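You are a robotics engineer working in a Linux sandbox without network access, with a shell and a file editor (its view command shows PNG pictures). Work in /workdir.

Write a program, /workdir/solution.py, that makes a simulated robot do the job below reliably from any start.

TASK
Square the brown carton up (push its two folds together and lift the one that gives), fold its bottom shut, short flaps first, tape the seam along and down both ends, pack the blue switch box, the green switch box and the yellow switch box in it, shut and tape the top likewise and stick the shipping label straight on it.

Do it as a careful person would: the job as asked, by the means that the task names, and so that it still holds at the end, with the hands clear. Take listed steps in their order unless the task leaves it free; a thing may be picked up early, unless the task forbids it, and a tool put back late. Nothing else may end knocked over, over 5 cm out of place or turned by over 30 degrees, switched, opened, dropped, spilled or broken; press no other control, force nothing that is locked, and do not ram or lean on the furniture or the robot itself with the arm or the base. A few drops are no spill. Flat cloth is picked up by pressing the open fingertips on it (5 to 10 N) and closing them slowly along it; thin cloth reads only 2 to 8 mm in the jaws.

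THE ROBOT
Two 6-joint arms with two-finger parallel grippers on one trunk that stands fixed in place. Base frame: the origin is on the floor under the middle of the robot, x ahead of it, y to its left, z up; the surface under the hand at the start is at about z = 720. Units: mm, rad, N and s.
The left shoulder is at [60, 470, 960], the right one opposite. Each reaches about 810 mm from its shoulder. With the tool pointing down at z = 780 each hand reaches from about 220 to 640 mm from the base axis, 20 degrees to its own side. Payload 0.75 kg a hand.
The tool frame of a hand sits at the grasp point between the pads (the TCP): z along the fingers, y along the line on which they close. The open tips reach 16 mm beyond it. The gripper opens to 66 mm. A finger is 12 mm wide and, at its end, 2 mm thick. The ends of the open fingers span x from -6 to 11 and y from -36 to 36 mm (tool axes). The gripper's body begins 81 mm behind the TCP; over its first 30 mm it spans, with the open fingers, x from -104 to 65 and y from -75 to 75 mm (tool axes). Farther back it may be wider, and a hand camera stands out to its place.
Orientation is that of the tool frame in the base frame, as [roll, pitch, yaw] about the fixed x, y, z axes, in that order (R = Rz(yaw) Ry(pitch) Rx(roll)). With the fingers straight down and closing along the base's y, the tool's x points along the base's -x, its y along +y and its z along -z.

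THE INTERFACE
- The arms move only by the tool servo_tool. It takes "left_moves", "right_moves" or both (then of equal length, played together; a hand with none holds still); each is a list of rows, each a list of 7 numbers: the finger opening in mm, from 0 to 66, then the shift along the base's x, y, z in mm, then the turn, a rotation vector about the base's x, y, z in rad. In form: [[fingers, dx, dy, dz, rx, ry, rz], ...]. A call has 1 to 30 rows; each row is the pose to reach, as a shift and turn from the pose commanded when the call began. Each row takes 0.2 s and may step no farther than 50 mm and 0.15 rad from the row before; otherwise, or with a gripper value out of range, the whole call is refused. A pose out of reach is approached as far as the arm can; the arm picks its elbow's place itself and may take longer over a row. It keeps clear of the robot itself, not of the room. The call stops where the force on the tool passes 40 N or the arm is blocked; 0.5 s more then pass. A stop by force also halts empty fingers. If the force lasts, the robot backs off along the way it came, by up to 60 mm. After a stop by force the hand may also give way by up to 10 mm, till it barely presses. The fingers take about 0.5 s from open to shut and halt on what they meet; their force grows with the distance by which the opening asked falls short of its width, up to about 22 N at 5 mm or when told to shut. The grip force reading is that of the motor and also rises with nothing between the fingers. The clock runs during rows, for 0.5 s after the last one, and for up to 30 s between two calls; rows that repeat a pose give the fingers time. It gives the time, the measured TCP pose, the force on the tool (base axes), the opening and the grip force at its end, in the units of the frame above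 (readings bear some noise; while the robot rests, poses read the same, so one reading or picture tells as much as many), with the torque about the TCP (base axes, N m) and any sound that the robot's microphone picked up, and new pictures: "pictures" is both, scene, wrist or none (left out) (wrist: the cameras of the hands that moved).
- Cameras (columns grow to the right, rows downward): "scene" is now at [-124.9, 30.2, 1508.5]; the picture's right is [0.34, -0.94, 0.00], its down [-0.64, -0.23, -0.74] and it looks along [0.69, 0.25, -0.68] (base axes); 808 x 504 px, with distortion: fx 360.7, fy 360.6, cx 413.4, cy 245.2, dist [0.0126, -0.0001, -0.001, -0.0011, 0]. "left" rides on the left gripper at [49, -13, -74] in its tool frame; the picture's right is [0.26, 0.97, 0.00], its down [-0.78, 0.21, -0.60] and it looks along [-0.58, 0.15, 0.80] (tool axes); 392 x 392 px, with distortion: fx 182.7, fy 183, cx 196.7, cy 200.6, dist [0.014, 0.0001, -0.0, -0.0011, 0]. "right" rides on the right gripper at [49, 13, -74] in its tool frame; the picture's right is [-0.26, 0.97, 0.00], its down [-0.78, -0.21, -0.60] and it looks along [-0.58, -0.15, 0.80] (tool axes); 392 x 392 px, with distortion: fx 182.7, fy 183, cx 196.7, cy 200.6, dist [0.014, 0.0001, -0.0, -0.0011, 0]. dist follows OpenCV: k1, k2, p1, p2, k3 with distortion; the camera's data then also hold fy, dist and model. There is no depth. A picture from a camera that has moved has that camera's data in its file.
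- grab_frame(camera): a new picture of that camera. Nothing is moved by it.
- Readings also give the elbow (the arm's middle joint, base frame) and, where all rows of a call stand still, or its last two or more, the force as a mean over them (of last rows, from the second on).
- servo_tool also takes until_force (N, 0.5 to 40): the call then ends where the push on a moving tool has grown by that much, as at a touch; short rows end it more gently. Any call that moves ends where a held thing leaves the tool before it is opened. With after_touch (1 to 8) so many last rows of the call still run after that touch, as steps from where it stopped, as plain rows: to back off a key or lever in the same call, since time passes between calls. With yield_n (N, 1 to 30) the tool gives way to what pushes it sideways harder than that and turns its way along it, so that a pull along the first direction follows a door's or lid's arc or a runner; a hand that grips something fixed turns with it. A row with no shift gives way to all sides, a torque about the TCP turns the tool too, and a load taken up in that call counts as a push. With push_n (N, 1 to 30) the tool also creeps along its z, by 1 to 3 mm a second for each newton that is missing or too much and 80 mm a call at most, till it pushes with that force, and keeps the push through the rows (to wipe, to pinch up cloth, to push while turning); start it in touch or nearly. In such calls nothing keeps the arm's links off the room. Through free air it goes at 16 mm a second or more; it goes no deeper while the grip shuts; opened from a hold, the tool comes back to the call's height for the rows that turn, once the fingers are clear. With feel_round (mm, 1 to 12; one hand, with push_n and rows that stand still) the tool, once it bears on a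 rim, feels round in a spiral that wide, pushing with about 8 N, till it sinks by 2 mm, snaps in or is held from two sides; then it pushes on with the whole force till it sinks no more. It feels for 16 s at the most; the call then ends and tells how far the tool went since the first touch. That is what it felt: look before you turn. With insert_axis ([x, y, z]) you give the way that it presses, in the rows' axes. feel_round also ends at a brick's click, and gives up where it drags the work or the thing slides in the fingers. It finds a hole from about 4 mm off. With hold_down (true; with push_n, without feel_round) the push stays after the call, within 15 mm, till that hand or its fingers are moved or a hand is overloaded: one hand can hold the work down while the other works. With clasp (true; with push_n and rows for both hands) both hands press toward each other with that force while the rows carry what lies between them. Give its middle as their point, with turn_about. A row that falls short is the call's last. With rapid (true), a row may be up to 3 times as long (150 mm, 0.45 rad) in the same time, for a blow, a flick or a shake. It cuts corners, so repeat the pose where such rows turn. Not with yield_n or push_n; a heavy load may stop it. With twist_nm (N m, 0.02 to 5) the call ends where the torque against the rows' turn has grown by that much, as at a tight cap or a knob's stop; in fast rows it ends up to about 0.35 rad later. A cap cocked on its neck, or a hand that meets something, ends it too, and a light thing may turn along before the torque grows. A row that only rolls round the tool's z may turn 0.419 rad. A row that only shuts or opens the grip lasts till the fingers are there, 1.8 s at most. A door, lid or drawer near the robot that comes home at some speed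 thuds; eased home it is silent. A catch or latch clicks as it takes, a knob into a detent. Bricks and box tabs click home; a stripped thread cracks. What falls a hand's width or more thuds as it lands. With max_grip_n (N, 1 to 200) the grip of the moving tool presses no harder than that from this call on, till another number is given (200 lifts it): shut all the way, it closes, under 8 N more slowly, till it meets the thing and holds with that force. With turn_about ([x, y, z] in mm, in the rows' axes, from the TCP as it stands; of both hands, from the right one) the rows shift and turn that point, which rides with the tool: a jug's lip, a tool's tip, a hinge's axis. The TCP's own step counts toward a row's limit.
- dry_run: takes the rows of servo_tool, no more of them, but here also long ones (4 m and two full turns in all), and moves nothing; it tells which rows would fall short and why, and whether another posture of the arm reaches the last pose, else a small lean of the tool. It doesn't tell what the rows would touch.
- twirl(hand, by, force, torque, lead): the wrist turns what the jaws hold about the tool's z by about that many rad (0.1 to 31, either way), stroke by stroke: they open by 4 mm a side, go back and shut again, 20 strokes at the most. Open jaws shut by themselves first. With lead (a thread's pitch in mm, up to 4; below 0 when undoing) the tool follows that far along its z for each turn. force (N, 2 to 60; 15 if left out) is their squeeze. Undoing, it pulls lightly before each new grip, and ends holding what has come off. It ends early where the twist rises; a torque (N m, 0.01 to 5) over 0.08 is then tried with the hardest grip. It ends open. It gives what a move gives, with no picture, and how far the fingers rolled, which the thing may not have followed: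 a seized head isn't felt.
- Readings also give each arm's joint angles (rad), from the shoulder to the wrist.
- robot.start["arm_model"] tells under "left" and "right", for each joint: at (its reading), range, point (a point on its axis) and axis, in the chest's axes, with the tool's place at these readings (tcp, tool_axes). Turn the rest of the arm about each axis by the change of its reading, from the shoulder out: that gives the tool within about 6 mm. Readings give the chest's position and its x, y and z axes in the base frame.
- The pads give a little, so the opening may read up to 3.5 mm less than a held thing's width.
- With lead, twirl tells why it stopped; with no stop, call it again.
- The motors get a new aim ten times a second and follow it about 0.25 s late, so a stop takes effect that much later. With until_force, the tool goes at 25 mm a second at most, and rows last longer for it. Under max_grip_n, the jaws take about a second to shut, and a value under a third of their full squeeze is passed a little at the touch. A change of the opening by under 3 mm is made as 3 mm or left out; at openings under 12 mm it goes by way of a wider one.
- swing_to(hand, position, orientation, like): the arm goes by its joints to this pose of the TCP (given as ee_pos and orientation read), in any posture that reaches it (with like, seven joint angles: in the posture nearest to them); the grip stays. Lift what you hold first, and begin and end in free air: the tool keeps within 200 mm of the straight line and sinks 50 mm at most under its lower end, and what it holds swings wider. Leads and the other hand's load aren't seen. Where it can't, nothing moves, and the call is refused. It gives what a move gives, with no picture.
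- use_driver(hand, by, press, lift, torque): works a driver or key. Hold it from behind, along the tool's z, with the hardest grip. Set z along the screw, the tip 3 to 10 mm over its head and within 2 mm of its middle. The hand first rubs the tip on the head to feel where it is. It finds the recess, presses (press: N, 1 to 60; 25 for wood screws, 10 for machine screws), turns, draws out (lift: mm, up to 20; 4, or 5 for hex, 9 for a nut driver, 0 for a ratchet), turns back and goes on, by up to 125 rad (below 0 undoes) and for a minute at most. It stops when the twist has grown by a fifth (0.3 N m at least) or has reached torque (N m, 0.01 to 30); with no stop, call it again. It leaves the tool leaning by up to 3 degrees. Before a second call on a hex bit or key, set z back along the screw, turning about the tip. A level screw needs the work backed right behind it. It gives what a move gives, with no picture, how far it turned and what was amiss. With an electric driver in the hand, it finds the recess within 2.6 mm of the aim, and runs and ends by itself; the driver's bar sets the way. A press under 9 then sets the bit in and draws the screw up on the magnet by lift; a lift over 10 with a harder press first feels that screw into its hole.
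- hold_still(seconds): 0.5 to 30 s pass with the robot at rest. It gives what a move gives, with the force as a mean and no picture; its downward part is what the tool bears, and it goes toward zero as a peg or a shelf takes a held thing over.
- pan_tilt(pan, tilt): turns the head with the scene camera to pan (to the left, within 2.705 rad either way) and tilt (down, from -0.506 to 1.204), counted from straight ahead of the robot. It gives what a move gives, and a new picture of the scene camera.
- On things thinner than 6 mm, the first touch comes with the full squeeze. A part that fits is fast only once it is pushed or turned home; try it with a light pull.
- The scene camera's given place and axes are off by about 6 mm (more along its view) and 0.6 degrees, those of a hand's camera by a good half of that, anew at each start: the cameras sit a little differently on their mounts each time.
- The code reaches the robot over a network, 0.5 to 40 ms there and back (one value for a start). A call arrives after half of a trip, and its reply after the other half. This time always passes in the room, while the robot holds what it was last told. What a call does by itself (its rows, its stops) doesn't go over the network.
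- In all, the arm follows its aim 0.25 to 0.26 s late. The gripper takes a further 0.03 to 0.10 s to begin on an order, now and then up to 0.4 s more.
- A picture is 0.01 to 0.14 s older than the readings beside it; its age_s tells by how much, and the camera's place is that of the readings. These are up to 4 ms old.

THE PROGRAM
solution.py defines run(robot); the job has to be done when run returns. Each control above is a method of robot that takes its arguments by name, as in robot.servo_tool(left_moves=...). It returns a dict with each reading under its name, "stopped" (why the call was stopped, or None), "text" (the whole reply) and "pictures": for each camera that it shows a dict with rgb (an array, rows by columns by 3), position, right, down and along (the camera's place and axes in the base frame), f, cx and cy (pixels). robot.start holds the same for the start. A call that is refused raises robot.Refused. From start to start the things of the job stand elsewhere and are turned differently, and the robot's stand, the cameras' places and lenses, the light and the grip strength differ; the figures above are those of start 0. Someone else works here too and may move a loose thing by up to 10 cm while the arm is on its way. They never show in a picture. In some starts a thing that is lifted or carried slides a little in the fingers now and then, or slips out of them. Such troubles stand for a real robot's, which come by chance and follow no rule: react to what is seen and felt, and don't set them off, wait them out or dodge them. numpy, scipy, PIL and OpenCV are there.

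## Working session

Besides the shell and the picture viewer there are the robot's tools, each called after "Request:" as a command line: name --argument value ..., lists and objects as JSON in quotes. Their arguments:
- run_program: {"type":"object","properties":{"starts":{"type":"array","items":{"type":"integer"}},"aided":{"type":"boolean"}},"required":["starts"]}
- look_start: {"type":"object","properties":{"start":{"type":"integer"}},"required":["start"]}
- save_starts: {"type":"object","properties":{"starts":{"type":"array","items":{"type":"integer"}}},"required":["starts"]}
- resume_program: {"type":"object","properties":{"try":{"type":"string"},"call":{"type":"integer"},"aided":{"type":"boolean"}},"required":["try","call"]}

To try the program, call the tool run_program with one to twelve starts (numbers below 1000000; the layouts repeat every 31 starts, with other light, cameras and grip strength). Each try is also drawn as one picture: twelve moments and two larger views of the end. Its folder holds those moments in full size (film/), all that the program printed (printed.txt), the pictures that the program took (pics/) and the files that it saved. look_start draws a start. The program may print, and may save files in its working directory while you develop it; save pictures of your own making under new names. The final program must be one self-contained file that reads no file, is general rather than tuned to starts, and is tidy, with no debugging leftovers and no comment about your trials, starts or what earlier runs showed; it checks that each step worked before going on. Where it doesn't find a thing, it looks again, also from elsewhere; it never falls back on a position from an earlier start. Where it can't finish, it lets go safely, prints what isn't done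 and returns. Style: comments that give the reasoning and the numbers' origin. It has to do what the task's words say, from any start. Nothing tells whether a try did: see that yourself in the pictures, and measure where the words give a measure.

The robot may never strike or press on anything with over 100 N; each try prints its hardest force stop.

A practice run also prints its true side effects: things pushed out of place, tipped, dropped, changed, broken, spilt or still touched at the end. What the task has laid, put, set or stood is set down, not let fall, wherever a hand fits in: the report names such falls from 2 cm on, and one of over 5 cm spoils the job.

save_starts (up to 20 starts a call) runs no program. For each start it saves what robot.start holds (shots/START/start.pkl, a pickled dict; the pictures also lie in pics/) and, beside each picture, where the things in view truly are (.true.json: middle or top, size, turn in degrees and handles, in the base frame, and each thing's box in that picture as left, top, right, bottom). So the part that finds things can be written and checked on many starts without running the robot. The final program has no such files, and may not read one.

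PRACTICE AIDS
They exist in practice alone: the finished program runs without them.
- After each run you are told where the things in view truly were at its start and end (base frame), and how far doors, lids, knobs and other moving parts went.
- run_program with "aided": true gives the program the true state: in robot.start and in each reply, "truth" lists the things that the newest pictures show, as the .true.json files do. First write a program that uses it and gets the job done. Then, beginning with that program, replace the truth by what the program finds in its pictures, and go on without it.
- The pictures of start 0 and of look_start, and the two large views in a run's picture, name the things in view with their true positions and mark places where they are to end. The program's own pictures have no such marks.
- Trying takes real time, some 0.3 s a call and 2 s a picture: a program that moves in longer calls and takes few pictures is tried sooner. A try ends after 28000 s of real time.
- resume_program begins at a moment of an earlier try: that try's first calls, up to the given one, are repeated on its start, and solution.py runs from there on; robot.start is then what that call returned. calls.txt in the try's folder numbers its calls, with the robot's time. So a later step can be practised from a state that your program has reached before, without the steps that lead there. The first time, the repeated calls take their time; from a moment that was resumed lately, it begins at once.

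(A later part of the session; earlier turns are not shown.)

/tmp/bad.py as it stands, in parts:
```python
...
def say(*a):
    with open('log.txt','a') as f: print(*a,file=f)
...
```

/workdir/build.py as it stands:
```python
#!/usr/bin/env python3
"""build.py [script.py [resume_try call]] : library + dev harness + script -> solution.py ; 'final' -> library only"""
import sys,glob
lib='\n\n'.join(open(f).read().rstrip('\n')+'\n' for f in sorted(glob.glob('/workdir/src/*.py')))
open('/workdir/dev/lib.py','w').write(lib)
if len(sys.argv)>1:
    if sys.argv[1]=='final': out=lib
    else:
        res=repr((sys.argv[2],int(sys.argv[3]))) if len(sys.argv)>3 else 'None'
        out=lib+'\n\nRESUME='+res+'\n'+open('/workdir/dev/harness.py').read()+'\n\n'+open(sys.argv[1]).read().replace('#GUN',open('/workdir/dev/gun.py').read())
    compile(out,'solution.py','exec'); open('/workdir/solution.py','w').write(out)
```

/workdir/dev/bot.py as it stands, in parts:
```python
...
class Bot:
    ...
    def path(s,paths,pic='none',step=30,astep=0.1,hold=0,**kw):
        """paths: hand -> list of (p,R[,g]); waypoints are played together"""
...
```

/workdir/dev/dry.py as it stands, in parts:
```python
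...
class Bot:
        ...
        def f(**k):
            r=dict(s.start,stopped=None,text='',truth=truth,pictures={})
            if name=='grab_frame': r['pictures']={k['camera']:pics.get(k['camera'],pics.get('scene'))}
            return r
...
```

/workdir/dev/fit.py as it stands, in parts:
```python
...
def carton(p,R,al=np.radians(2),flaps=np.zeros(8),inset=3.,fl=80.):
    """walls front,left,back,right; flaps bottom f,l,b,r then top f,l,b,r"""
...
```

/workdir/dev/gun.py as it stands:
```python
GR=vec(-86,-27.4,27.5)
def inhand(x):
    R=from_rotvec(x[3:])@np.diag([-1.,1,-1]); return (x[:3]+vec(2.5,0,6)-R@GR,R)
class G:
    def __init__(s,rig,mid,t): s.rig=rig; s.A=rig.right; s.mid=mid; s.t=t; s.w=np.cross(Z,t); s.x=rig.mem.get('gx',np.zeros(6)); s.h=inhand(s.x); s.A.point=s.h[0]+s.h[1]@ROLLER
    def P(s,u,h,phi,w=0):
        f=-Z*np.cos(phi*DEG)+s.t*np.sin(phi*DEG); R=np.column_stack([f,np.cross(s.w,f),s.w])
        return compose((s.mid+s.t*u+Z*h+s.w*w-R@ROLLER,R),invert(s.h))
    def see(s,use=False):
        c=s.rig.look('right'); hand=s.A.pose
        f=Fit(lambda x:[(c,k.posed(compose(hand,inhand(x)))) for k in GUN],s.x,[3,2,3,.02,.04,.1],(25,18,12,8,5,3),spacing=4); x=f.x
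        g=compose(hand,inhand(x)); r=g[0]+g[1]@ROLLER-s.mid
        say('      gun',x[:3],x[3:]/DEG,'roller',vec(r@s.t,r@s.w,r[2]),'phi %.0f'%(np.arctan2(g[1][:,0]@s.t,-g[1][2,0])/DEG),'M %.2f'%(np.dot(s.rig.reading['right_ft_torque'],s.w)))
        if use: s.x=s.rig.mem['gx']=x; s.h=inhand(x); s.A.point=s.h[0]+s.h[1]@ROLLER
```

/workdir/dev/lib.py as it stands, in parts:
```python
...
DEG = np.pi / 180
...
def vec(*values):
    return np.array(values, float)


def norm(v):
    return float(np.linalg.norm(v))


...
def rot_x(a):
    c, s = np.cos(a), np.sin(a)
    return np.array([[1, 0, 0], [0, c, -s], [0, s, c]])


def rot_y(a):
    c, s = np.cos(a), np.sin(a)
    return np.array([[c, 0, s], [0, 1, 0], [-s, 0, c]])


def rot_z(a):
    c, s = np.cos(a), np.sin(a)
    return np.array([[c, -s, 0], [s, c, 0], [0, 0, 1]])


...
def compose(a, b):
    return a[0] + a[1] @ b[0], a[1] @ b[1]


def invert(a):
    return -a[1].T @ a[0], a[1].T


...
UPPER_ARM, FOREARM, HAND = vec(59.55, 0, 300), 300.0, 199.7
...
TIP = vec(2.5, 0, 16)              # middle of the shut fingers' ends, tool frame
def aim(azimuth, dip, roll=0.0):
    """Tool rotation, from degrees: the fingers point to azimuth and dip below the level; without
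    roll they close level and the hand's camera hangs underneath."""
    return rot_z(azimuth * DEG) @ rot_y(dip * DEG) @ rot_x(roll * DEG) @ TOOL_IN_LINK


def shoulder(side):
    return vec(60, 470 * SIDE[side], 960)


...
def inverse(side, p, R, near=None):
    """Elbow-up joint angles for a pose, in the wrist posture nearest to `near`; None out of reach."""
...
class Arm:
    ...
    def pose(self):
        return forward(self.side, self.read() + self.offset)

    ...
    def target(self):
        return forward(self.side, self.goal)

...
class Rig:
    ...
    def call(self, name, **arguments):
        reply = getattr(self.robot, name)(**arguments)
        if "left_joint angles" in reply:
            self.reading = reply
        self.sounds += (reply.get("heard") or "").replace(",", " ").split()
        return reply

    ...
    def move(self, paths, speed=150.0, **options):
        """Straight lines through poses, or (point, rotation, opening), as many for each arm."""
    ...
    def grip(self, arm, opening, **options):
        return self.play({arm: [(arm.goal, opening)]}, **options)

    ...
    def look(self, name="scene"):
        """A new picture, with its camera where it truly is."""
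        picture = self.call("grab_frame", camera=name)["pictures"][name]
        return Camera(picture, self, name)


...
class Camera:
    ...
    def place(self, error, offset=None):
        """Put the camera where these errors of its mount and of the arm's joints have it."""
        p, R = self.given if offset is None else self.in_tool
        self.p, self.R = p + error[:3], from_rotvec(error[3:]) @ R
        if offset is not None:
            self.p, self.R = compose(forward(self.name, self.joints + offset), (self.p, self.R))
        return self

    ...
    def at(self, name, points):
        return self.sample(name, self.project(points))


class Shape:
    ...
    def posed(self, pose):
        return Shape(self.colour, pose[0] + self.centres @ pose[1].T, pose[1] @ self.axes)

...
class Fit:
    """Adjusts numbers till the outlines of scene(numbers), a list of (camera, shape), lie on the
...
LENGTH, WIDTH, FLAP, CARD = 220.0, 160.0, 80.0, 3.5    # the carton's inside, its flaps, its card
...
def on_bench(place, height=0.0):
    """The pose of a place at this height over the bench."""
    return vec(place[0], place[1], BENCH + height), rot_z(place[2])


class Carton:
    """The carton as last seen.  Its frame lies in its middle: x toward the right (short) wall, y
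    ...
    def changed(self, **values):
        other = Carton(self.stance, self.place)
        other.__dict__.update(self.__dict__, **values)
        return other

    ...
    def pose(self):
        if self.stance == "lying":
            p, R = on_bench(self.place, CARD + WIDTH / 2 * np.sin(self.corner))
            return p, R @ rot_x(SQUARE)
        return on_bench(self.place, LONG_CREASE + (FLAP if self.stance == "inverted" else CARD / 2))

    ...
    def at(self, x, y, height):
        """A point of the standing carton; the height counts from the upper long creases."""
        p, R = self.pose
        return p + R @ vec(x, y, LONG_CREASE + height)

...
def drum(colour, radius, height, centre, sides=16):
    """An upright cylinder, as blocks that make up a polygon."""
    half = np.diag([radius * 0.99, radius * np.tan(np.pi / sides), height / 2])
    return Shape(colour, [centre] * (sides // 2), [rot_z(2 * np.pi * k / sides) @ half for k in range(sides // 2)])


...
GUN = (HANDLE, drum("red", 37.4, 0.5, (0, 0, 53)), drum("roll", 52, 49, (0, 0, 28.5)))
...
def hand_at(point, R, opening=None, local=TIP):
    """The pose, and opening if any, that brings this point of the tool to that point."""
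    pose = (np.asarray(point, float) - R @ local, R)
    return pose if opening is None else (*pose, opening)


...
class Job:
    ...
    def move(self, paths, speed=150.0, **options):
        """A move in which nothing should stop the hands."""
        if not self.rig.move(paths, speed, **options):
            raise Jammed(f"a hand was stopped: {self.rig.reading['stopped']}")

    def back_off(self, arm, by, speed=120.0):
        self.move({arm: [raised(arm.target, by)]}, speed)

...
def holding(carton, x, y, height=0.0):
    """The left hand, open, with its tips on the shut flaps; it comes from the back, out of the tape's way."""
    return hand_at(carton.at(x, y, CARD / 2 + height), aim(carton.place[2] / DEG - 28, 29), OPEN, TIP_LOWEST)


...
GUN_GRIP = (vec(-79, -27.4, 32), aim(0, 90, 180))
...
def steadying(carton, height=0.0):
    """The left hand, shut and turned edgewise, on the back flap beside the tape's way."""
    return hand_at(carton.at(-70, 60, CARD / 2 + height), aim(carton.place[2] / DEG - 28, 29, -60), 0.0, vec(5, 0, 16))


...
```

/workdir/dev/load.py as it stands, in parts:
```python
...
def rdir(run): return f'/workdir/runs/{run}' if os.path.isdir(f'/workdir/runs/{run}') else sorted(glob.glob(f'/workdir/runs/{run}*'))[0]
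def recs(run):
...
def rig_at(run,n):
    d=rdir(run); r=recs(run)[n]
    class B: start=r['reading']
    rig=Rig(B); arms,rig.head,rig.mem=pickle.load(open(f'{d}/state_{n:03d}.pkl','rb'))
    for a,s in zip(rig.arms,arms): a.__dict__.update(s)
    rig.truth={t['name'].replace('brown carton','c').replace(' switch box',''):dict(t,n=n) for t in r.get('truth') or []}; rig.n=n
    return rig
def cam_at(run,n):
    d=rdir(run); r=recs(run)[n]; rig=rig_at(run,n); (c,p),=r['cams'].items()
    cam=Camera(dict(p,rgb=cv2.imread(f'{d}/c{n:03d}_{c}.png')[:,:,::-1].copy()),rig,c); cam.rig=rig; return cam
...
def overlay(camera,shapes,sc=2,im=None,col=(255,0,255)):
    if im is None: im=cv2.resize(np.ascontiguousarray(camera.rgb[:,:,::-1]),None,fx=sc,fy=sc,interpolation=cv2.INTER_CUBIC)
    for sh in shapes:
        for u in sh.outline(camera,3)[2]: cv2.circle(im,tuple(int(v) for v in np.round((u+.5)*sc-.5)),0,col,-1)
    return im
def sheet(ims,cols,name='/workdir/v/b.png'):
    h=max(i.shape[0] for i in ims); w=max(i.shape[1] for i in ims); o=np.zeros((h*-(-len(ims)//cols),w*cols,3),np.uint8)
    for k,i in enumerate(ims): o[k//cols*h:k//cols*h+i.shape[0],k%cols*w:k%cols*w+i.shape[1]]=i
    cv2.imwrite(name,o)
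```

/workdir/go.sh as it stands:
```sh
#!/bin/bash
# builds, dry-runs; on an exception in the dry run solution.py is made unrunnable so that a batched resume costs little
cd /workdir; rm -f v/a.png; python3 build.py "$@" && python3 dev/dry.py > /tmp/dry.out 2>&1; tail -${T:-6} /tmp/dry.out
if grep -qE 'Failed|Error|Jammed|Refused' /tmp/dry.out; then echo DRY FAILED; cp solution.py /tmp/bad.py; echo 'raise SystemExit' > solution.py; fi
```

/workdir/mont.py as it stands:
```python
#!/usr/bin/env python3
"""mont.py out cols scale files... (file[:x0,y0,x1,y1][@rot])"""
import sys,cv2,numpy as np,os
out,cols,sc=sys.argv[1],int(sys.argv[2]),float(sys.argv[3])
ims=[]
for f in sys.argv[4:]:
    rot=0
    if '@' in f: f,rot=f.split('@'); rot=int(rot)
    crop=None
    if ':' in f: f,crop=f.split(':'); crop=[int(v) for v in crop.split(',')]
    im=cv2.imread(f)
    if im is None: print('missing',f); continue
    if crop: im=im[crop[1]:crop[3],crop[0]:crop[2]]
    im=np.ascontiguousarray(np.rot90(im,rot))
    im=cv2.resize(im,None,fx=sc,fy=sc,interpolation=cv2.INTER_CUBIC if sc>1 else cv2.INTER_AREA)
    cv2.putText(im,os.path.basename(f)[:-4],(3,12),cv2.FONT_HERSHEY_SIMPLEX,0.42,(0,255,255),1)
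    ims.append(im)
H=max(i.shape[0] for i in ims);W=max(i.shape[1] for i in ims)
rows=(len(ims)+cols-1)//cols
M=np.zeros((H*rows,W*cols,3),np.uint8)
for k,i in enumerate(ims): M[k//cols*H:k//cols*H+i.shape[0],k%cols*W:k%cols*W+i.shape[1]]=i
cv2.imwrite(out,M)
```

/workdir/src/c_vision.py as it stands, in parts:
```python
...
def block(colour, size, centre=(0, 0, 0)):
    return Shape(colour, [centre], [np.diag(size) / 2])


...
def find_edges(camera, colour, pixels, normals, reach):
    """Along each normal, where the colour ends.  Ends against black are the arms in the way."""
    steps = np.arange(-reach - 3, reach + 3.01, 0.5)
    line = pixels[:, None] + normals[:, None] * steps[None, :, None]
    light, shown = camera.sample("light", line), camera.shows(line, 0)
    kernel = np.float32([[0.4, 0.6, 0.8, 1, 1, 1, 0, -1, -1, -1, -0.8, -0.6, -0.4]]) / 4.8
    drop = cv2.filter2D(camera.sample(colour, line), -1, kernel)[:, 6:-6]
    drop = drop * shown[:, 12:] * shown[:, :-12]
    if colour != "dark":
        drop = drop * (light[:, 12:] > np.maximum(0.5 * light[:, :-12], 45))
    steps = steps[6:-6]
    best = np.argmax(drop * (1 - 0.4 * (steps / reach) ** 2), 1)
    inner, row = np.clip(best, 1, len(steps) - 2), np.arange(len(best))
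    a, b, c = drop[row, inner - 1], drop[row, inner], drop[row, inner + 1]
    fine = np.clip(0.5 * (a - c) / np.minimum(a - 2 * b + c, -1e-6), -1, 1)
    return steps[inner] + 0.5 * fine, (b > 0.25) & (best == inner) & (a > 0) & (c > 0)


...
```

View /workdir/v/a.png

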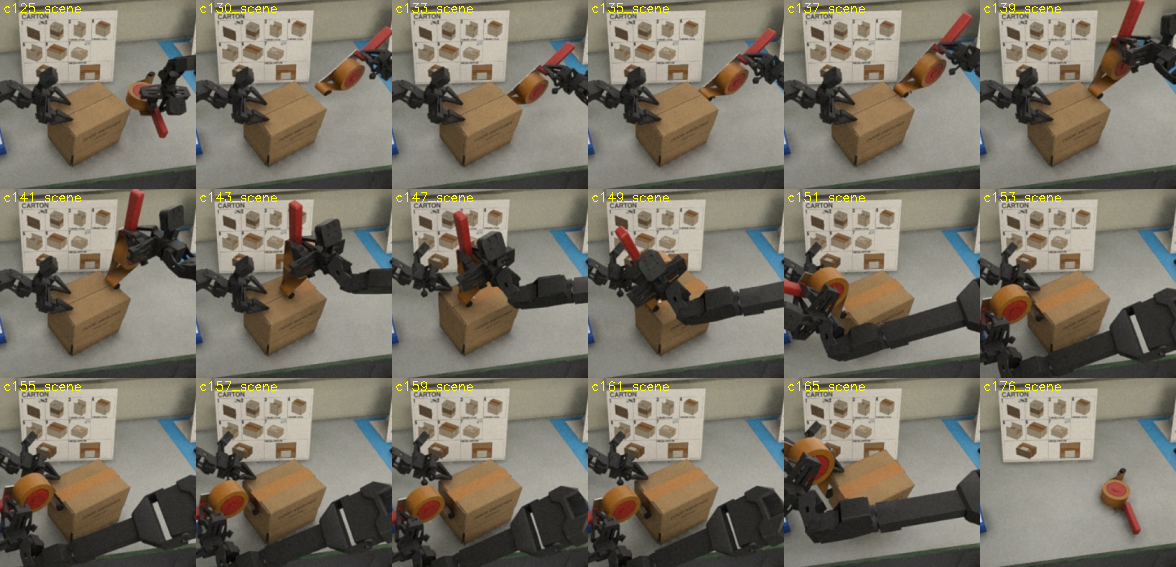

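```bash
cd /workdir; ls runs/061_start1/ | grep -v state | tr '\n' ' '; ls runs/061_start1/film; python3 - <<'E'
import sys; sys.path.insert(0,'dev')
from load import *
r=recs('061')
for n in range(143,176):
    rig=rig_at('061',n); print(n,r[n]['what'],r[n]['where'][-20:],rig.left.tip,rig.left.force,rig.left.width)
ims=[cv2.resize(cv2.imread(f'{rdir("061")}/c{n:03d}_scene.png')[90:290,340:560],None,fx=2.5,fy=2.5,interpolation=cv2.INTER_CUBIC) for n in (147,161,165)]
ims.append(cv2.imread(f'{rdir("061")}/c164_right.png'))
sheet(ims,2)
E
```

```text
c067_scene.png c070_scene.png c078_scene.png c079_scene.png c084_scene.png c093_scene.png c114_scene.png c115_right.png c120_right.png c121_scene.png c123_right.png c124_scene.png c125_scene.png c129_right.png c130_scene.png c133_scene.png c135_scene.png c137_scene.png c139_scene.png c141_scene.png c143_scene.png c147_scene.png c149_scene.png c151_scene.png c153_scene.png c155_scene.png c157_scene.png c159_scene.png c160_right.png c161_scene.png c164_right.png c165_scene.png c176_scene.png calls.txt film film.png log.pkl log.txt pics printed.txt solution.py 00_127s.png
01_133s.png
02_151s.png
03_170s.png
04_193s.png
05_219s.png
06_232s.png
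07_240s.png
08_252s.png
09_259s.png
10_266s.png
11_294s.png
143 grab_frame tape.roll [ 398.8 -147.7  908.4] [ 0.1  0.5 22.6] 65.6
144 servo_tool tape [ 455.9 -120.2  909.8] [ 0.3 -0.9  0.7] 0.0
145 servo_tool tape [ 457.1 -119.8  905.5] [-5.8  9.1 23.1] 0.0
146 servo_tool tape.roll [ 457.5 -119.5  905.2] [-4.   7.5 22.6] 0.0
147 grab_frame tape.roll [ 457.5 -119.5  905.2] [-4.   7.5 22.6] 0.0
148 servo_tool tape.roll [ 457.5 -119.5  905.2] [-5.6  8.6 23.4] 0.0
149 grab_frame tape.roll [ 457.5 -119.5  905.2] [-5.6  8.6 23.4] 0.0
150 servo_tool tape.roll [ 457.7 -119.9  906.3] [-5.2  7.6 23.7] 0.0
151 grab_frame tape.roll [ 457.7 -119.9  906.3] [-5.2  7.6 23.7] 0.0
152 servo_tool tape.roll [ 457.7 -119.9  906.3] [-4.8  7.  24.1] 0.0
153 grab_frame tape.roll [ 457.7 -119.9  906.3] [-4.8  7.  24.1] 0.0
154 servo_tool tape.roll [ 458.1 -120.   906.4] [-3.6  7.2 22.8] 0.0
155 grab_frame tape.roll [ 458.1 -120.   906.4] [-3.6  7.2 22.8] 0.0
156 servo_tool tape.roll [ 458.  -119.9  905. ] [-3.3  5.8 23.5] 0.0
157 grab_frame tape.roll [ 458.  -119.9  905. ] [-3.3  5.8 23.5] 0.0
158 servo_tool tape.roll [ 458.  -119.9  905. ] [-3.1  6.7 23. ] 0.0
159 grab_frame tape.roll [ 458.  -119.9  905. ] [-3.1  6.7 23. ] 0.0
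160 grab_frame tape.gun_in_hand [ 458.  -119.9  905. ] [-3.1  6.7 23. ] 0.0
161 grab_frame tape.gun_in_hand [ 458.  -119.9  905. ] [-3.1  6.7 23. ] 0.0
162 servo_tool tape [ 458.  -120.1  905.3] [-3.8  5.7 23.5] 0.0
163 servo_tool tape.back_off [ 457.4 -118.2  939.3] [ 1.2 -1.1 -4.4] 0.0
164 grab_frame gun_back.gun_in_hand [ 457.4 -118.2  939.3] [ 1.2 -1.1 -4.4] 0.0
165 grab_frame gun_back.gun_in_hand [ 457.4 -118.2  939.3] [ 1.2 -1.1 -4.4] 0.0
166 servo_tool begin.travel [ 457.6 -118.2  941.2] [ 0.2 -0.9 -3.3] 0.0
167 servo_tool begin.travel [ 457.6 -118.3  944.8] [ 0.3 -0.8 -2.4] 0.0
168 servo_tool begin.travel [ 457.8 -118.5  945.6] [ 1.3 -0.4 -2.9] 0.0
169 servo_tool put_gun_back [ 457.8 -118.5  945.6] [-0.2 -0.6 -2.8] 0.0
170 servo_tool put_gun_back [ 457.8 -118.5  946.3] [ 0.9 -1.3 -2.7] 0.0
171 servo_tool put_gun_back [ 458.  -118.7  947.1] [ 1.3 -1.2 -2.4] 0.0
172 servo_tool ut_gun_back.back_off [ 458.  -118.7  947.1] [ 0.7 -0.9 -2.6] 0.0
173 servo_tool park.travel [ 457.7 -118.7  950.2] [ 1.3 -1.2 -1.9] 0.0
174 servo_tool park.travel [ 380.5  593.6 1081.7] [3.  0.6 1.7] 0.0
175 servo_tool park.travel [ 305.6  560.6 1065.5] [2.5 1.2 1.1] 0.0
```

View /workdir/v/b.png

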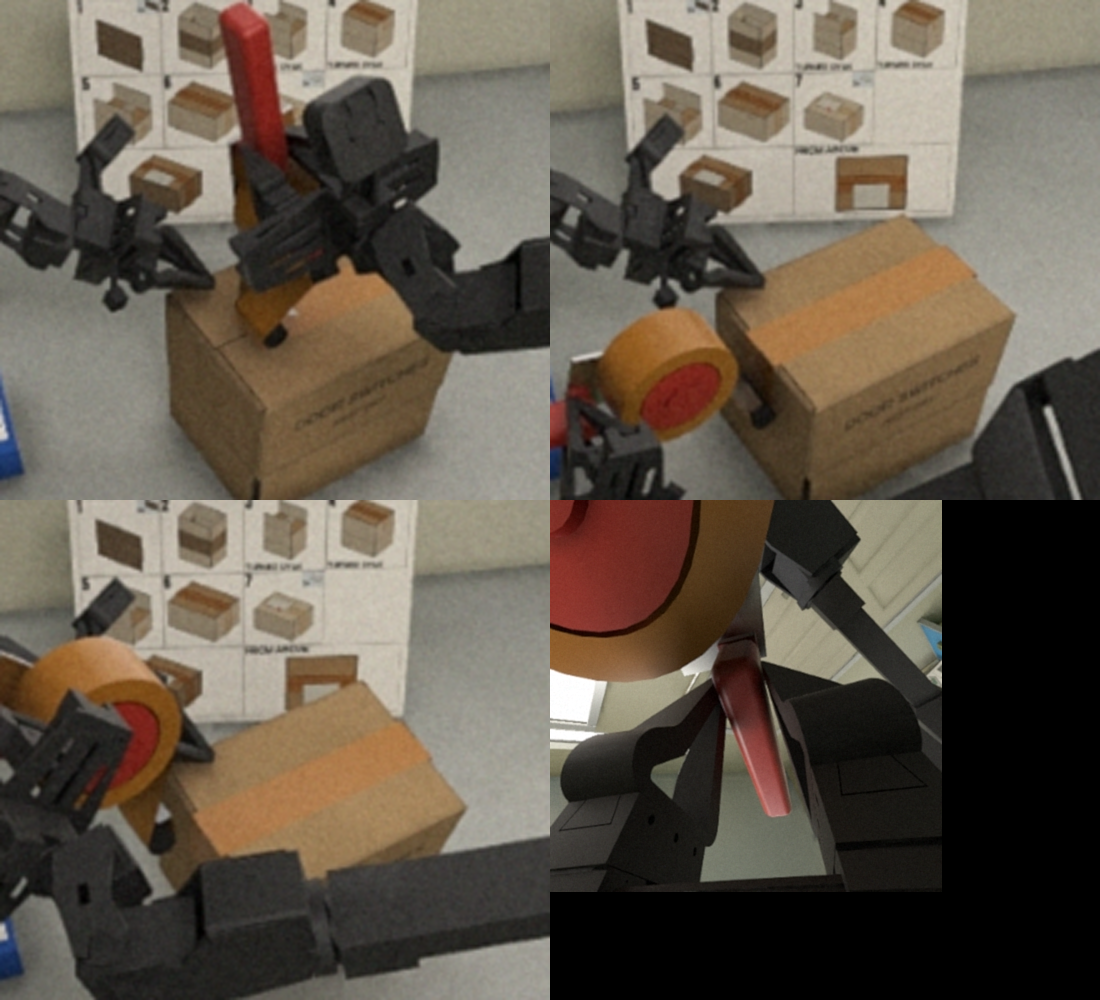

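```bash
cd /workdir; cat > dev/t5.py <<'E'
def main(rig,job):
    left=job.left; carton=job.carton.changed(place=vec(425,-208,-66.9*DEG))
    job.back_off(job.right,vec(-20,0,70))
    def st(h,op,roll=-60): return hand_at(carton.at(-70,60,CARD/2+h),aim(carton.place[2]/DEG-28,29,roll),op,vec(5,0,16))
    say('open first'); rig.grip(left,14,rest=2); job.move({left:[st(20,14)]},40); rig.look()
    for op,roll,n in ((14,-60,14),(14,-30,14),(0,-60,7),(0,0,14),(0,-60,14)):
        say(op,roll,n); job.move({left:[st(20,op,roll),st(8,op,roll)]},60); job.move({left:[st(0,op,roll)]},30,push={left:-n*Z},rest=1); rig.call('hold_still',seconds=4); rig.look('left')
        job.move({left:[st(20,op,roll)]},40); rig.look()
E
T=5 ./go.sh dev/t5.py 061_start1 162
```

```text
14 -30 14
0 -60 7
0 0 14
0 -60 14
calls 196 sim 265 real 0 cpu 1
```

Request:
resume_program --try "061_start1" --call 162 --aided true

```text
start 1: the program ran to its end; ended at 321 s after 34 calls; force stops 0; side effects: ship carton back bottom is still touched; ship carton front bottom is still touched; ship gun is still touched; picture: runs/062_start1/film.png
truly, at the start (base frame, mm): blue switch box middle [446.0, 123.0, 743.0], turned 10.0 degrees; brown carton inside top [331.0, -77.0, 803.0], turned -87.0 degrees; green switch box middle [434.0, 207.0, 743.0], turned 2.0 degrees; yellow switch box middle [428.0, 296.0, 743.0], turned 9.0 degrees; shipping label middle [609.0, 221.0, 795.0], turned -105.0 degrees; brown carton left wall middle [373.0, -44.0, 728.0], turned to 2.0 degrees (shut 90.0, open 0.0); brown carton left bottom flap middle [286.0, -49.0, 728.0], turned to 0.0 degrees (shut 90.0, open 0.0); brown carton front bottom flap middle [284.0, -80.0, 722.0], turned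 to 0.0 degrees (shut 90.0, open 0.0); brown carton left top flap middle [461.0, -39.0, 728.0], turned to 0.0 degrees (shut 90.0, open 0.0); brown carton front top flap middle [466.0, -69.0, 722.0], turned to 0.0 degrees (shut 90.0, open 0.0); brown carton back wall middle [385.0, -234.0, 731.0], turned to 178.0 degrees (shut 90.0, open 0.0); brown carton back bottom flap middle [293.0, -239.0, 731.0], turned to 0.0 degrees (shut 90.0, open 0.0); brown carton back top flap middle [476.0, -229.0, 731.0], turned to 0.0 degrees (shut 90.0, open 0.0); label feeder middle [634.0, 214.0, 757.0], turned -105.0 degrees
truly, at the end (base frame, mm): brown carton middle [375.0, -190.0, 863.0], turned -86.0 degrees; blue switch box middle [446.0, 123.0, 743.0], turned 10.0 degrees; brown carton inside top [453.0, -184.0, 913.0], turned -86.0 degrees; green switch box middle [434.0, 207.0, 743.0], turned 2.0 degrees; yellow switch box middle [428.0, 296.0, 743.0], turned 9.0 degrees; shipping label middle [609.0, 221.0, 795.0], turned -105.0 degrees; brown carton left bottom flap middle [449.0, -112.0, 913.0], turned to 90.0 degrees (shut 90.0, open 0.0); brown carton left wall middle [450.0, -73.0, 865.0], turned to 90.5 degrees (shut 90.0, open 0.0); red tape gun middle [300.0, 16.0, 1192.0], turned -67.0 degrees; brown carton back bottom flap middle [494.0, -180.0, 921.0], turned to 90.3 degrees (shut 90.0, open 0.0); brown carton front bottom flap middle [412.0, -187.0, 916.0], turned to 90.2 degrees (shut 90.0, open 0.0); brown carton right bottom flap middle [457.0, -254.0, 917.0], turned to 90.0 degrees (shut 90.0, open 0.0); brown carton front top flap middle [381.0, -192.0, 772.0], turned to -0.3 degrees (shut 90.0, open 0.0); label feeder middle [634.0, 214.0, 757.0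], turned -105.0 degrees; leaflet middle [842.0, -221.0, 853.0], turned -96.0 degrees
truly, parts that move: brown carton left wall turns from 90 (shut) to 0 (open) degrees: 2 at the start, 2 to 90.7 on the way, 90.5 at the end; brown carton left bottom flap turns from 90 (shut) to 0 (open) degrees: 0 at the start, 0 to 101.4 on the way, 90 at the end; brown carton front bottom flap turns from 90 (shut) to 0 (open) degrees: 0 at the start, 0 to 90.3 on the way, 90.2 at the end; brown carton left top flap turns from 90 (shut) to 0 (open) degrees: 0 at the start, 0 to 0 on the way, 0 at the end; brown carton front top flap turns from 90 (shut) to 0 (open) degrees: 0 at the start, -1.3 to 0.3 on the way, -0.3 at the end; brown carton back wall turns from 90 (shut) to 0 (open) degrees: 178 at the start, 89.3 to 178 on the way, 89.5 at the end; brown carton back bottom flap turns from 90 (shut) to 0 (open) degrees: 0 at the start, -23.9 to 90.3 on the way, 90.3 at the end; brown carton back top flap turns from 90 (shut) to 0 (open) degrees: 0 at the start, 0 to 6 on the way, 1.5 at the end
```

```bash
cd /workdir; cut -c1-130 runs/062_start1/log.txt; python3 mont.py v/a.png 5 1 $(ls runs/062_start1/c*_left.png | sed 's/$/:100,100,300,330/')
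```

```text
#163 back_off R 301 64 1198 e 1 -2 4 a2 F 0 1 -5 w22 |  
open first
#164  L 459 -121 911 e 4 0 6 a1 F 1 -1 7 w13 |  
#165  L 454 -120 921 e -1 1 -4 a0 F 0 -2 -4 w14 |  
   T#166 91 b 90 90 90 ? t -1 0 ? ? @ ? y-68 t89
14 -60 14
#167  L 455 -121 912 e 1 -0 -0 a0 F -0 2 2 w14 |  
#168  L 458 -120 911 e 3 1 6 a1 F -2 4 24 w12 |  
   T#170 91 b 90 90 90 ? t -1 0 ? ? @ 422 -205 851 y-68 t90
#171  L 454 -119 920 e -0 2 -5 a1 F 1 -1 -4 w14 |  
   T#172 91 b 90 90 90 ? t -1 0 ? ? @ 420 -200 857 y-69 t89
14 -30 14
#173  L 455 -120 915 e 1 1 1 a0 F 1 -1 1 w14 |  
#174  L 456 -120 911 e 2 1 6 a1 F -2 6 22 w12 |  
   T#176 91 b 90 90 90 ? t -0 0 ? ? @ 436 -192 851 y-74 t90
#177  L 454 -119 923 e 1 2 -3 a1 F 1 -1 -2 w14 |  
   T#178 91 b 90 90 90 90 t -0 0 ? ? @ ? 
0 -60 7
#179  L 454 -121 911 e -0 0 -2 a0 F 2 0 1 w0 |  
#180  L 455 -120 907 e -0 1 2 a1 F 1 1 15 w0 |  
   T#182 90 b 90 90 90 90 t -0 0 ? ? @ ? 
#183  L 456 -119 920 e 1 1 -5 a1 F -0 -1 -3 w0 |  
   T#184 90 b 90 90 90 90 t -0 0 ? ? @ ? 
0 0 14
#185  L 452 -120 913 e -1 1 -1 a0 F 2 -1 1 w0 |  
#186  L 452 -123 909 e -0 -1 3 a1 F -2 2 22 w0 |  
   T#188 90 b 90 90 90 90 t 0 0 ? ? @ ? 
#189  L 451 -120 921 e -1 1 -5 a0 F 1 -0 -3 w0 |  
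   T#190 90 b 90 90 90 90 t 0 ? ? ? @ ? 
0 -60 14
#191  L 455 -121 911 e -0 -0 -2 a0 F 1 -1 1 w0 |  
#192  L 457 -120 905 e 3 1 0 a2 F -6 8 22 w0 |  
   T#194 90 b 90 90 90 90 t -1 ? ? ? @ ? y-84 t90
#195  L 456 -118 919 e 1 3 -5 a1 F 1 -2 -3 w0 |  
   T#196 90 b 90 90 90 90 t -0 ? ? ? @ ? y-86 t86
calls 196 sim 321 real 130 cpu 2
```

View /workdir/v/a.png

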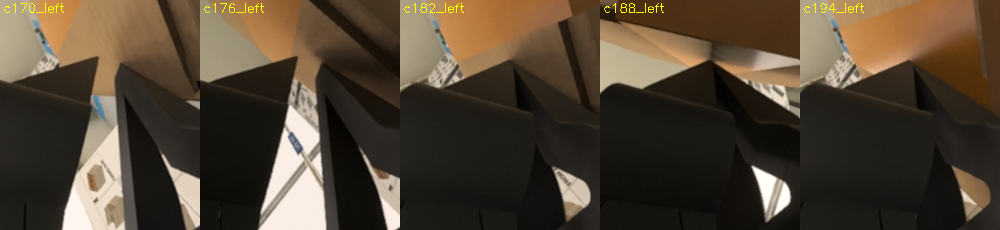

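```bash
cd /workdir; cat > dev/t5.py <<'E'
def main(rig,job):
    left=job.left; carton=job.carton.changed(place=vec(425,-208,-66.9*DEG))
    def st(h,op,dip,roll,u=-55,v=52): return hand_at(carton.at(u,v,CARD/2+h),aim(carton.place[2]/DEG-28,dip,roll),op,vec(2.5,-op/2-2,16))
    def trial(f,n):
        job.move({left:[f(20),f(8)]},60); job.move({left:[f(0)]},30,push={left:-n*Z},rest=1); rig.call('hold_still',seconds=6); say('   z',left.tip-left.target[0]-left.target[1]@TIP)
        job.move({left:[f(25)]},40); rig.look()
    job.move({left:[holding(carton,-68,0,20)]},40)
    say(st(0,20,20,-90)[1][:,1])
    for dip,n in ((20,14),(24,14),(24,22)):
        say('flat',dip,n); trial(lambda h:st(h,20,dip,-90),n)
    for n in (20,28):
        say('holding',n); trial(lambda h:holding(carton,-68,0,h),n)
    for n in (7,10,14):
        say('corner',n); trial(lambda h:steadying(carton,h),n)
E
T=12 ./go.sh dev/t5.py 061_start1 143
```

```text
[ 0.   0.3 -0.9]
flat 20 14
", line 1475, in main
", line 1470, in trial
", line 1036, in move
", line 315, in move
", line 218, in solve
sol.Failed: the left hand cannot reach [ 454. -119.  919.]
calls 144 sim 243 real 0 cpu 1
DRY FAILED
```

```bash
cd /workdir; python3 - <<'E'
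import sys; sys.path.insert(0,'dev')
from load import *
np.set_printoptions(precision=2)
rig=rig_at('061',143); print(rig.left.goal, rig.left.offset/DEG)
carton=Carton('inverted',vec(425,-208,-66.9*DEG))
for az in (-20,-28,-36):
  for dip in (20,24,29):
    for (u,v) in ((-55,52),(-70,55)):
        p,R=hand_at(carton.at(u,v,CARD/2),aim(-66.9+az,dip,-90),None,vec(2.5,12,16))
        q=inverse('left',p,R,rig.left.goal); print(az,dip,u,v,q,round(norm(p-R[:,2]*HAND-shoulder('left'))))
E
```

```text
[ 0.88  0.9   0.96 -2.01 -0.75  1.69] [ 0.25  0.32 -0.5  -0.41 -0.81 -1.81]
-20 20 -55 52 [ 0.82  0.94  0.97 -1.71 -0.66  3.03] 561
-20 20 -70 55 [ 0.8   0.89  1.08 -1.64 -0.66  2.94] 548
-20 24 -55 52 [ 0.82  0.94  0.92 -1.88 -0.66 -3.08] 567
-20 24 -70 55 [ 0.81  0.88  1.03 -1.81 -0.66  3.11] 554
-20 29 -55 52 [ 0.84  0.96  0.84 -2.1  -0.69 -2.86] 575
-20 29 -70 55 [ 0.82  0.89  0.96 -2.03 -0.68 -2.96] 562
-28 20 -55 52 [ 0.78  1.04  0.78 -1.82 -0.84  3.12] 581
-28 20 -70 55 [ 0.77  0.97  0.91 -1.77 -0.84  3.03] 568
-28 24 -55 52 [ 0.79  1.05  0.72 -1.96 -0.85 -3.03] 586
-28 24 -70 55 [ 0.78  0.97  0.86 -1.9  -0.84 -3.12] 573
-28 29 -55 52 [ 0.8   1.07  0.61 -2.14 -0.9  -2.85] 593
-28 29 -70 55 [ 0.79  0.98  0.78 -2.07 -0.86 -2.96] 580
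-36 20 -55 52 [ 0.76  1.24  0.38 -1.95 -1.06 -2.99] 603
-36 20 -70 55 [ 0.74  1.11  0.64 -1.87 -1.03 -3.14] 591
-36 24 -55 52 None 607
-36 24 -70 55 [ 0.75  1.12  0.58 -1.99 -1.04 -3.03] 595
-36 29 -55 52 None 614
-36 29 -70 55 [ 0.77  1.15  0.45 -2.13 -1.09 -2.89] 601
```

```bash
cd /workdir; cat > dev/t5.py <<'E'
def main(rig,job):
    left=job.left; carton=job.carton.changed(place=vec(425,-208,-66.9*DEG))
    def st(h,op,dip,roll,u=-60,v=52): return hand_at(carton.at(u,v,CARD/2+h),aim(carton.place[2]/DEG-28,dip,roll),op,vec(8,op/2+2,16))
    def trial(f,n):
        job.move({left:[f(20),f(8)]},60); job.move({left:[f(0)]},30,push={left:-n*Z},rest=1)
        for s in (1,-1): job.move({left:[f(0)]},30,push={left:-n*Z+3*s*carton.pose[1][:,0]},rest=8)
        job.move({left:[f(25)]},40); rig.look()
    job.move({left:[holding(carton,-68,0,20)]},40)
    for n in (20,):
        say('holding',n); trial(lambda h:holding(carton,-68,0,h),n)
    for dip,n in ((22,14),(26,14),(26,20)):
        say('flat',dip,n); trial(lambda h:st(h,20,dip,-68),n)
    for n in (7,10,14):
        say('corner',n); trial(lambda h:steadying(carton,h),n)
E
T=3 ./go.sh dev/t5.py 061_start1 143
```

```text
corner 10
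corner 14
calls 186 sim 243 real 1 cpu 2
```

Request:
resume_program --try "061_start1" --call 143 --aided true

```text
start 1: the program ran to its end; ended at 309 s after 43 calls; force stops 0; side effects: ship carton back bottom is still touched; ship gun is still touched; picture: runs/063_start1/film.png
truly, at the start (base frame, mm): blue switch box middle [446.0, 123.0, 743.0], turned 10.0 degrees; brown carton inside top [331.0, -77.0, 803.0], turned -87.0 degrees; green switch box middle [434.0, 207.0, 743.0], turned 2.0 degrees; yellow switch box middle [428.0, 296.0, 743.0], turned 9.0 degrees; shipping label middle [609.0, 221.0, 795.0], turned -105.0 degrees; brown carton left wall middle [373.0, -44.0, 728.0], turned to 2.0 degrees (shut 90.0, open 0.0); brown carton left bottom flap middle [286.0, -49.0, 728.0], turned to 0.0 degrees (shut 90.0, open 0.0); brown carton front bottom flap middle [284.0, -80.0, 722.0], turned to 0.0 degrees (shut 90.0, open 0.0); brown carton left top flap middle [461.0, -39.0, 728.0], turned to 0.0 degrees (shut 90.0, open 0.0); brown carton front top flap middle [466.0, -69.0, 722.0], turned to 0.0 degrees (shut 90.0, open 0.0); brown carton back wall middle [385.0, -234.0, 731.0], turned to 178.0 degrees (shut 90.0, open 0.0); brown carton back bottom flap middle [293.0, -239.0, 731.0], turned to 0.0 degrees (shut 90.0, open 0.0); brown carton back top flap middle [476.0, -229.0, 731.0], turned to 0.0 degrees (shut 90.0, open 0.0); label feeder middle [634.0, 214.0, 757.0], turned -105.0 degrees
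truly, at the end (base frame, mm): brown carton middle [347.0, -225.0, 852.0], turned -66.0 degrees; blue switch box middle [446.0, 123.0, 743.0], turned 10.0 degrees; brown carton inside top [421.0, -192.0, 898.0], turned -66.0 degrees; green switch box middle [434.0, 207.0, 743.0], turned 2.0 degrees; yellow switch box middle [428.0, 296.0, 743.0], turned 9.0 degrees; shipping label middle [609.0, 221.0, 795.0], turned -105.0 degrees; brown carton left bottom flap middle [392.0, -126.0, 900.0], turned to 90.0 degrees (shut 90.0, open 0.0); red tape gun middle [429.0, -233.0, 1064.0], turned -78.0 degrees; brown carton back bottom flap middle [458.0, -174.0, 904.0], turned to 90.3 degrees (shut 90.0, open 0.0); brown carton left wall middle [375.0, -89.0, 854.0], turned to 90.5 degrees (shut 90.0, open 0.0); brown carton front bottom flap middle [384.0, -209.0, 903.0], turned to 90.2 degrees (shut 90.0, open 0.0); brown carton left top flap middle [377.0, -88.0, 766.0], turned to 0.0 degrees (shut 90.0, open 0.0); brown carton front top flap middle [347.0, -225.0, 761.0], turned to -2.2 degrees (shut 90.0, open 0.0); label feeder middle [634.0, 214.0, 757.0], turned -105.0 degrees; leaflet middle [842.0, -221.0, 853.0], turned -96.0 degrees
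truly, parts that move: brown carton left wall turns from 90 (shut) to 0 (open) degrees: 2 at the start, 2 to 90.7 on the way, 90.5 at the end; brown carton left bottom flap turns from 90 (shut) to 0 (open) degrees: 0 at the start, 0 to 101.4 on the way, 90 at the end; brown carton front bottom flap turns from 90 (shut) to 0 (open) degrees: 0 at the start, 0 to 90.3 on the way, 90.2 at the end; brown carton left top flap turns from 90 (shut) to 0 (open) degrees: 0 at the start, 0 to 0 on the way, 0 at the end; brown carton front top flap turns from 90 (shut) to 0 (open) degrees: 0 at the start, -2.2 to 3.3 on the way, -2.2 at the end; brown carton back wall turns from 90 (shut) to 0 (open) degrees: 178 at the start, 89.3 to 178 on the way, 89.4 at the end; brown carton back bottom flap turns from 90 (shut) to 0 (open) degrees: 0 at the start, -23.9 to 90.3 on the way, 90.3 at the end; brown carton back top flap turns from 90 (shut) to 0 (open) degrees: 0 at the start, 0 to 3.5 on the way, 1.2 at the end
```

```bash
cd /workdir; cut -c1-130 runs/063_start1/log.txt | sed 's/ trial//; s/ b 90.*@/@/'
```

```text
#144  L 401 -147 927 e 3 1 -2 a0 F 0 -1 -2 w66 |  
holding 20
#145 L 400 -146 918 e 2 3 1 a0 F 2 -0 1 w66 |  
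#146 L 401 -147 908 e 3 2 -1 a1 F -1 3 27 w66 |  
#147 L 398 -149 908 e 0 -1 -1 a1 F -4 4 28 w66 |  
#148 L 398 -149 908 e 0 -0 -1 a1 F -1 2 29 w66 |  
#149 L 399 -147 932 e 0 1 -2 a0 F 0 0 -2 w66 |  
   T#150 91@ ? y-68 t90
flat 22 14
#151 L 450 -137 924 e 0 1 0 a0 F 1 -1 2 w20 |  
#152 L 450 -135 918 e 1 2 2 a0 F 3 -3 22 w18 |  
#153 L 450 -135 918 e 1 2 2 a1 F -2 2 22 w18 |  
#154 L 450 -135 917 e 0 2 1 a1 F -2 1 24 w17 |  
#155 L 450 -137 939 e 1 0 -2 a0 F 0 -1 -2 w20 |  
   T#156 91@ ? y-68 t90
flat 26 14
#157 L 450 -136 923 e 1 2 -1 a0 F 0 0 1 w20 |  
#158 L 450 -135 913 e 1 3 -3 a1 F -6 8 22 w18 |  
#159 L 451 -135 913 e 2 3 -2 a1 F -3 8 25 w18 |  
#160 L 451 -135 913 e 2 3 -3 a1 F -5 7 24 w18 |  
#161 L 449 -135 915 e -0 3 -25 a3 F -0 -0 -12 w22 |  
   T#162 91@ ? y-68 t90
flat 26 20
#163 L 450 -135 915 e 1 3 -8 a1 F 1 1 2 w20 |  
#164 L 451 -134 913 e 1 4 -2 a1 F 1 4 32 w17 |  
#165 L 451 -134 913 e 1 4 -2 a1 F -5 10 32 w17 |  
#166 L 451 -134 913 e 2 4 -3 a0 F -7 8 30 w17 |  
#167 L 450 -132 921 e 0 6 -19 a2 F -3 2 -12 w22 |  
   T#168 91@ ? y-67 t89
corner 7
#169 L 455 -120 905 e 0 0 -7 a1 F 1 1 1 w0 |  
#170 L 456 -120 906 e 1 1 1 a1 F -2 6 14 w0 |  
#171 L 456 -120 906 e 2 0 1 a1 F -2 6 16 w0 |  
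#172 L 457 -120 906 e 2 1 1 a1 F -1 2 16 w0 |  
#173 L 454 -117 906 e -1 3 -24 a2 F 1 -2 -3 w0 |  
   T#174 90@ ? y-66 t90
corner 10
#175 L 455 -118 906 e 0 3 -7 a1 F -0 2 -0 w0 |  
#176 L 456 -119 906 e 2 2 1 a1 F -7 12 18 w0 |  
#177 L 456 -119 905 e 1 2 -0 a1 F -9 13 19 w0 |  
#178 L 458 -118 905 e 3 3 -0 a1 F -2 4 20 w0 |  
#179 L 454 -116 906 e -0 5 -23 a2 F 5 -6 -3 w0 |  
   T#180 90@ ? y-66 t90
corner 14
#181 L 456 -116 906 e 1 5 -7 a1 F 0 1 -1 w0 |  
#182 L 456 -117 906 e 2 4 1 a1 F -7 11 23 w0 |  
#183 L 456 -117 905 e 2 4 0 a1 F -7 14 24 w0 |  
#184 L 457 -116 905 e 2 5 -0 a2 F -2 6 25 w0 |  
#185 L 455 -115 908 e 0 6 -21 a2 F -2 -0 -6 w0 |  
   T#186 90@ ? y-66 t89
calls 186 sim 309 real 154 cpu 2
```

```bash
cd /workdir; python3 build.py; python3 - <<'E'
import sys; sys.path.insert(0,'dev')
from load import *
ims=[]
for n in (120,123,129,160):
    c=cam_at('061',n); arm=c.rig.right
    held=invert(GUN_GRIP)
    im=overlay(c,[p.posed(compose(arm.pose,held)) for p in GUN],sc=1)
    def pose(x): return compose((vec(x[0],0,x[1]),rot_y(x[2])),held)
    fit=Fit(lambda x:[(c,p.posed(compose(arm.pose,pose(x)))) for p in GUN[:2]],np.zeros(3),(6,6,.1),(30,20,14,9,5,3),spacing=4)
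    print(n,fit.x/(1,1,DEG),fit.share,fit.doubt/(1,1,DEG))
    ims.append(overlay(c,[p.posed(compose(arm.pose,pose(fit.x))) for p in GUN[:2]],sc=1,im=im,col=(0,255,0)))
sheet(ims,4)
E
```

```text
120 [ 0.8 -2.2  5.6] 0.3958333333333333 [0.7 0.9 1. ]
123 [ 1.3 -3.3 -2.2] 0.32989690721649484 [0.4 0.9 1.4]
129 [ 2.9  2.8 -1.4] 0.5876288659793815 [0.2 0.4 0.4]
160 [ 0.5  0.3 -5.2] 0.23958333333333334 [0.5 0.7 0.4]
```

View /workdir/v/b.png

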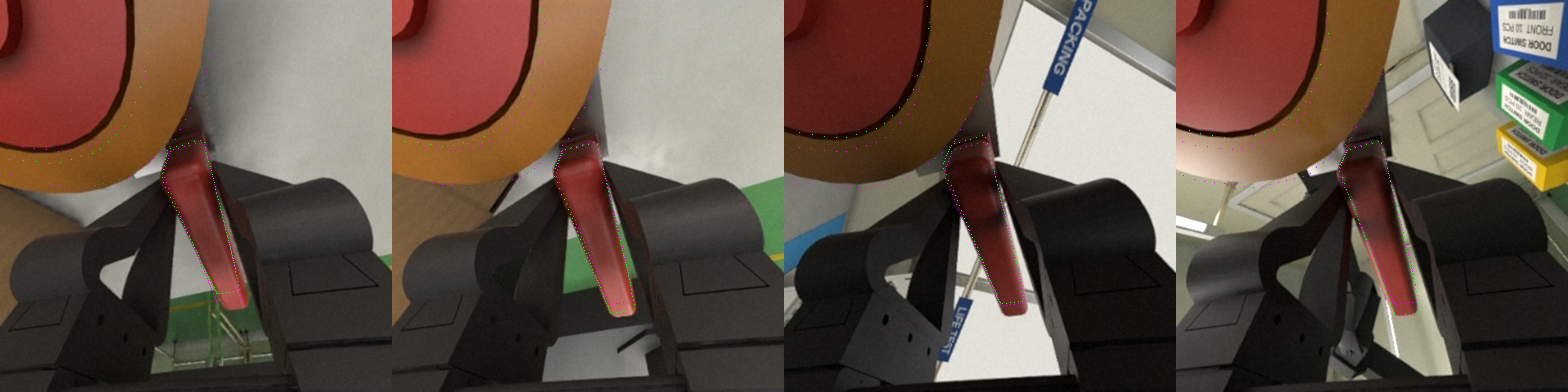

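```bash
cd /workdir; sed -i 's/if colour != "dark":/if colour != "red":            # the red parts of the gun are rimmed with black/' src/c_vision.py; python3 build.py; python3 - <<'E'
import sys; sys.path.insert(0,'dev')
from load import *
np.set_printoptions(precision=2)
pre=[cam_at('061',n) for n in (114,115)]; inh=[cam_at('061',n) for n in (120,123,129,160)]
def parts(m): return (block("red",(127+m[0],19.5+m[1],28+m[2]),(-122.5-m[0]/2+m[3],-27.4+m[4],27.5+m[5])),drum("red",34+m[6],0.5,(0,0,54+m[7])),drum("roll",52+m[8],49,(0,0,28.5)))
def scene(x):
    P=parts(x[3:12]); o=[(c,p.posed(on_bench(x[:3]))) for c in pre for p in P]
    for k,c in enumerate(inh):
        e=x[12+3*min(k,1):15+3*min(k,1)]; held=compose((vec(e[0],x[18],e[1]),rot_y(e[2])@rot_z(x[19])@rot_x(x[20])),invert(GUN_GRIP))
        o+=[(c,p.posed(compose(c.rig.right.pose,held))) for p in P]
    return o
x0=np.r_[490.7,-430.2,-5.1*DEG,np.zeros(18)]
fit=Fit(scene,x0,np.r_[4,4,.03,6,2,2,4,2,2,3,3,2,3,1,.02,3,3,.05,1,.02,.02],(16,12,9,6,4,3),spacing=4)
print(fit.x[:3]/(1,1,DEG),'model',fit.x[3:12],fit.doubt[3:12],'\n',fit.x[12:15]/(1,1,DEG),fit.x[15:18]/(1,1,DEG),fit.x[18:]/(1,DEG,DEG),fit.share)
sc=scene(fit.x); ims=[overlay(c,[s for k,s in sc if k is c],sc=1,col=(0,255,0)) for c in (pre[1],inh[0],inh[1],inh[3])]
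sheet(ims,4)
E
```

```text
[ 491.63 -430.45   -4.39] model [-2.09 -0.51 -1.83 -1.8   1.46  2.85  1.91  2.28  1.27] [1.2  0.3  1.4  0.45 0.33 0.72 0.19 0.46 0.18] 
 [2.37 0.94 2.12] [ 1.1  -0.03 -5.54] [ 0.83 -0.83  0.88] 0.5135895032802249
```

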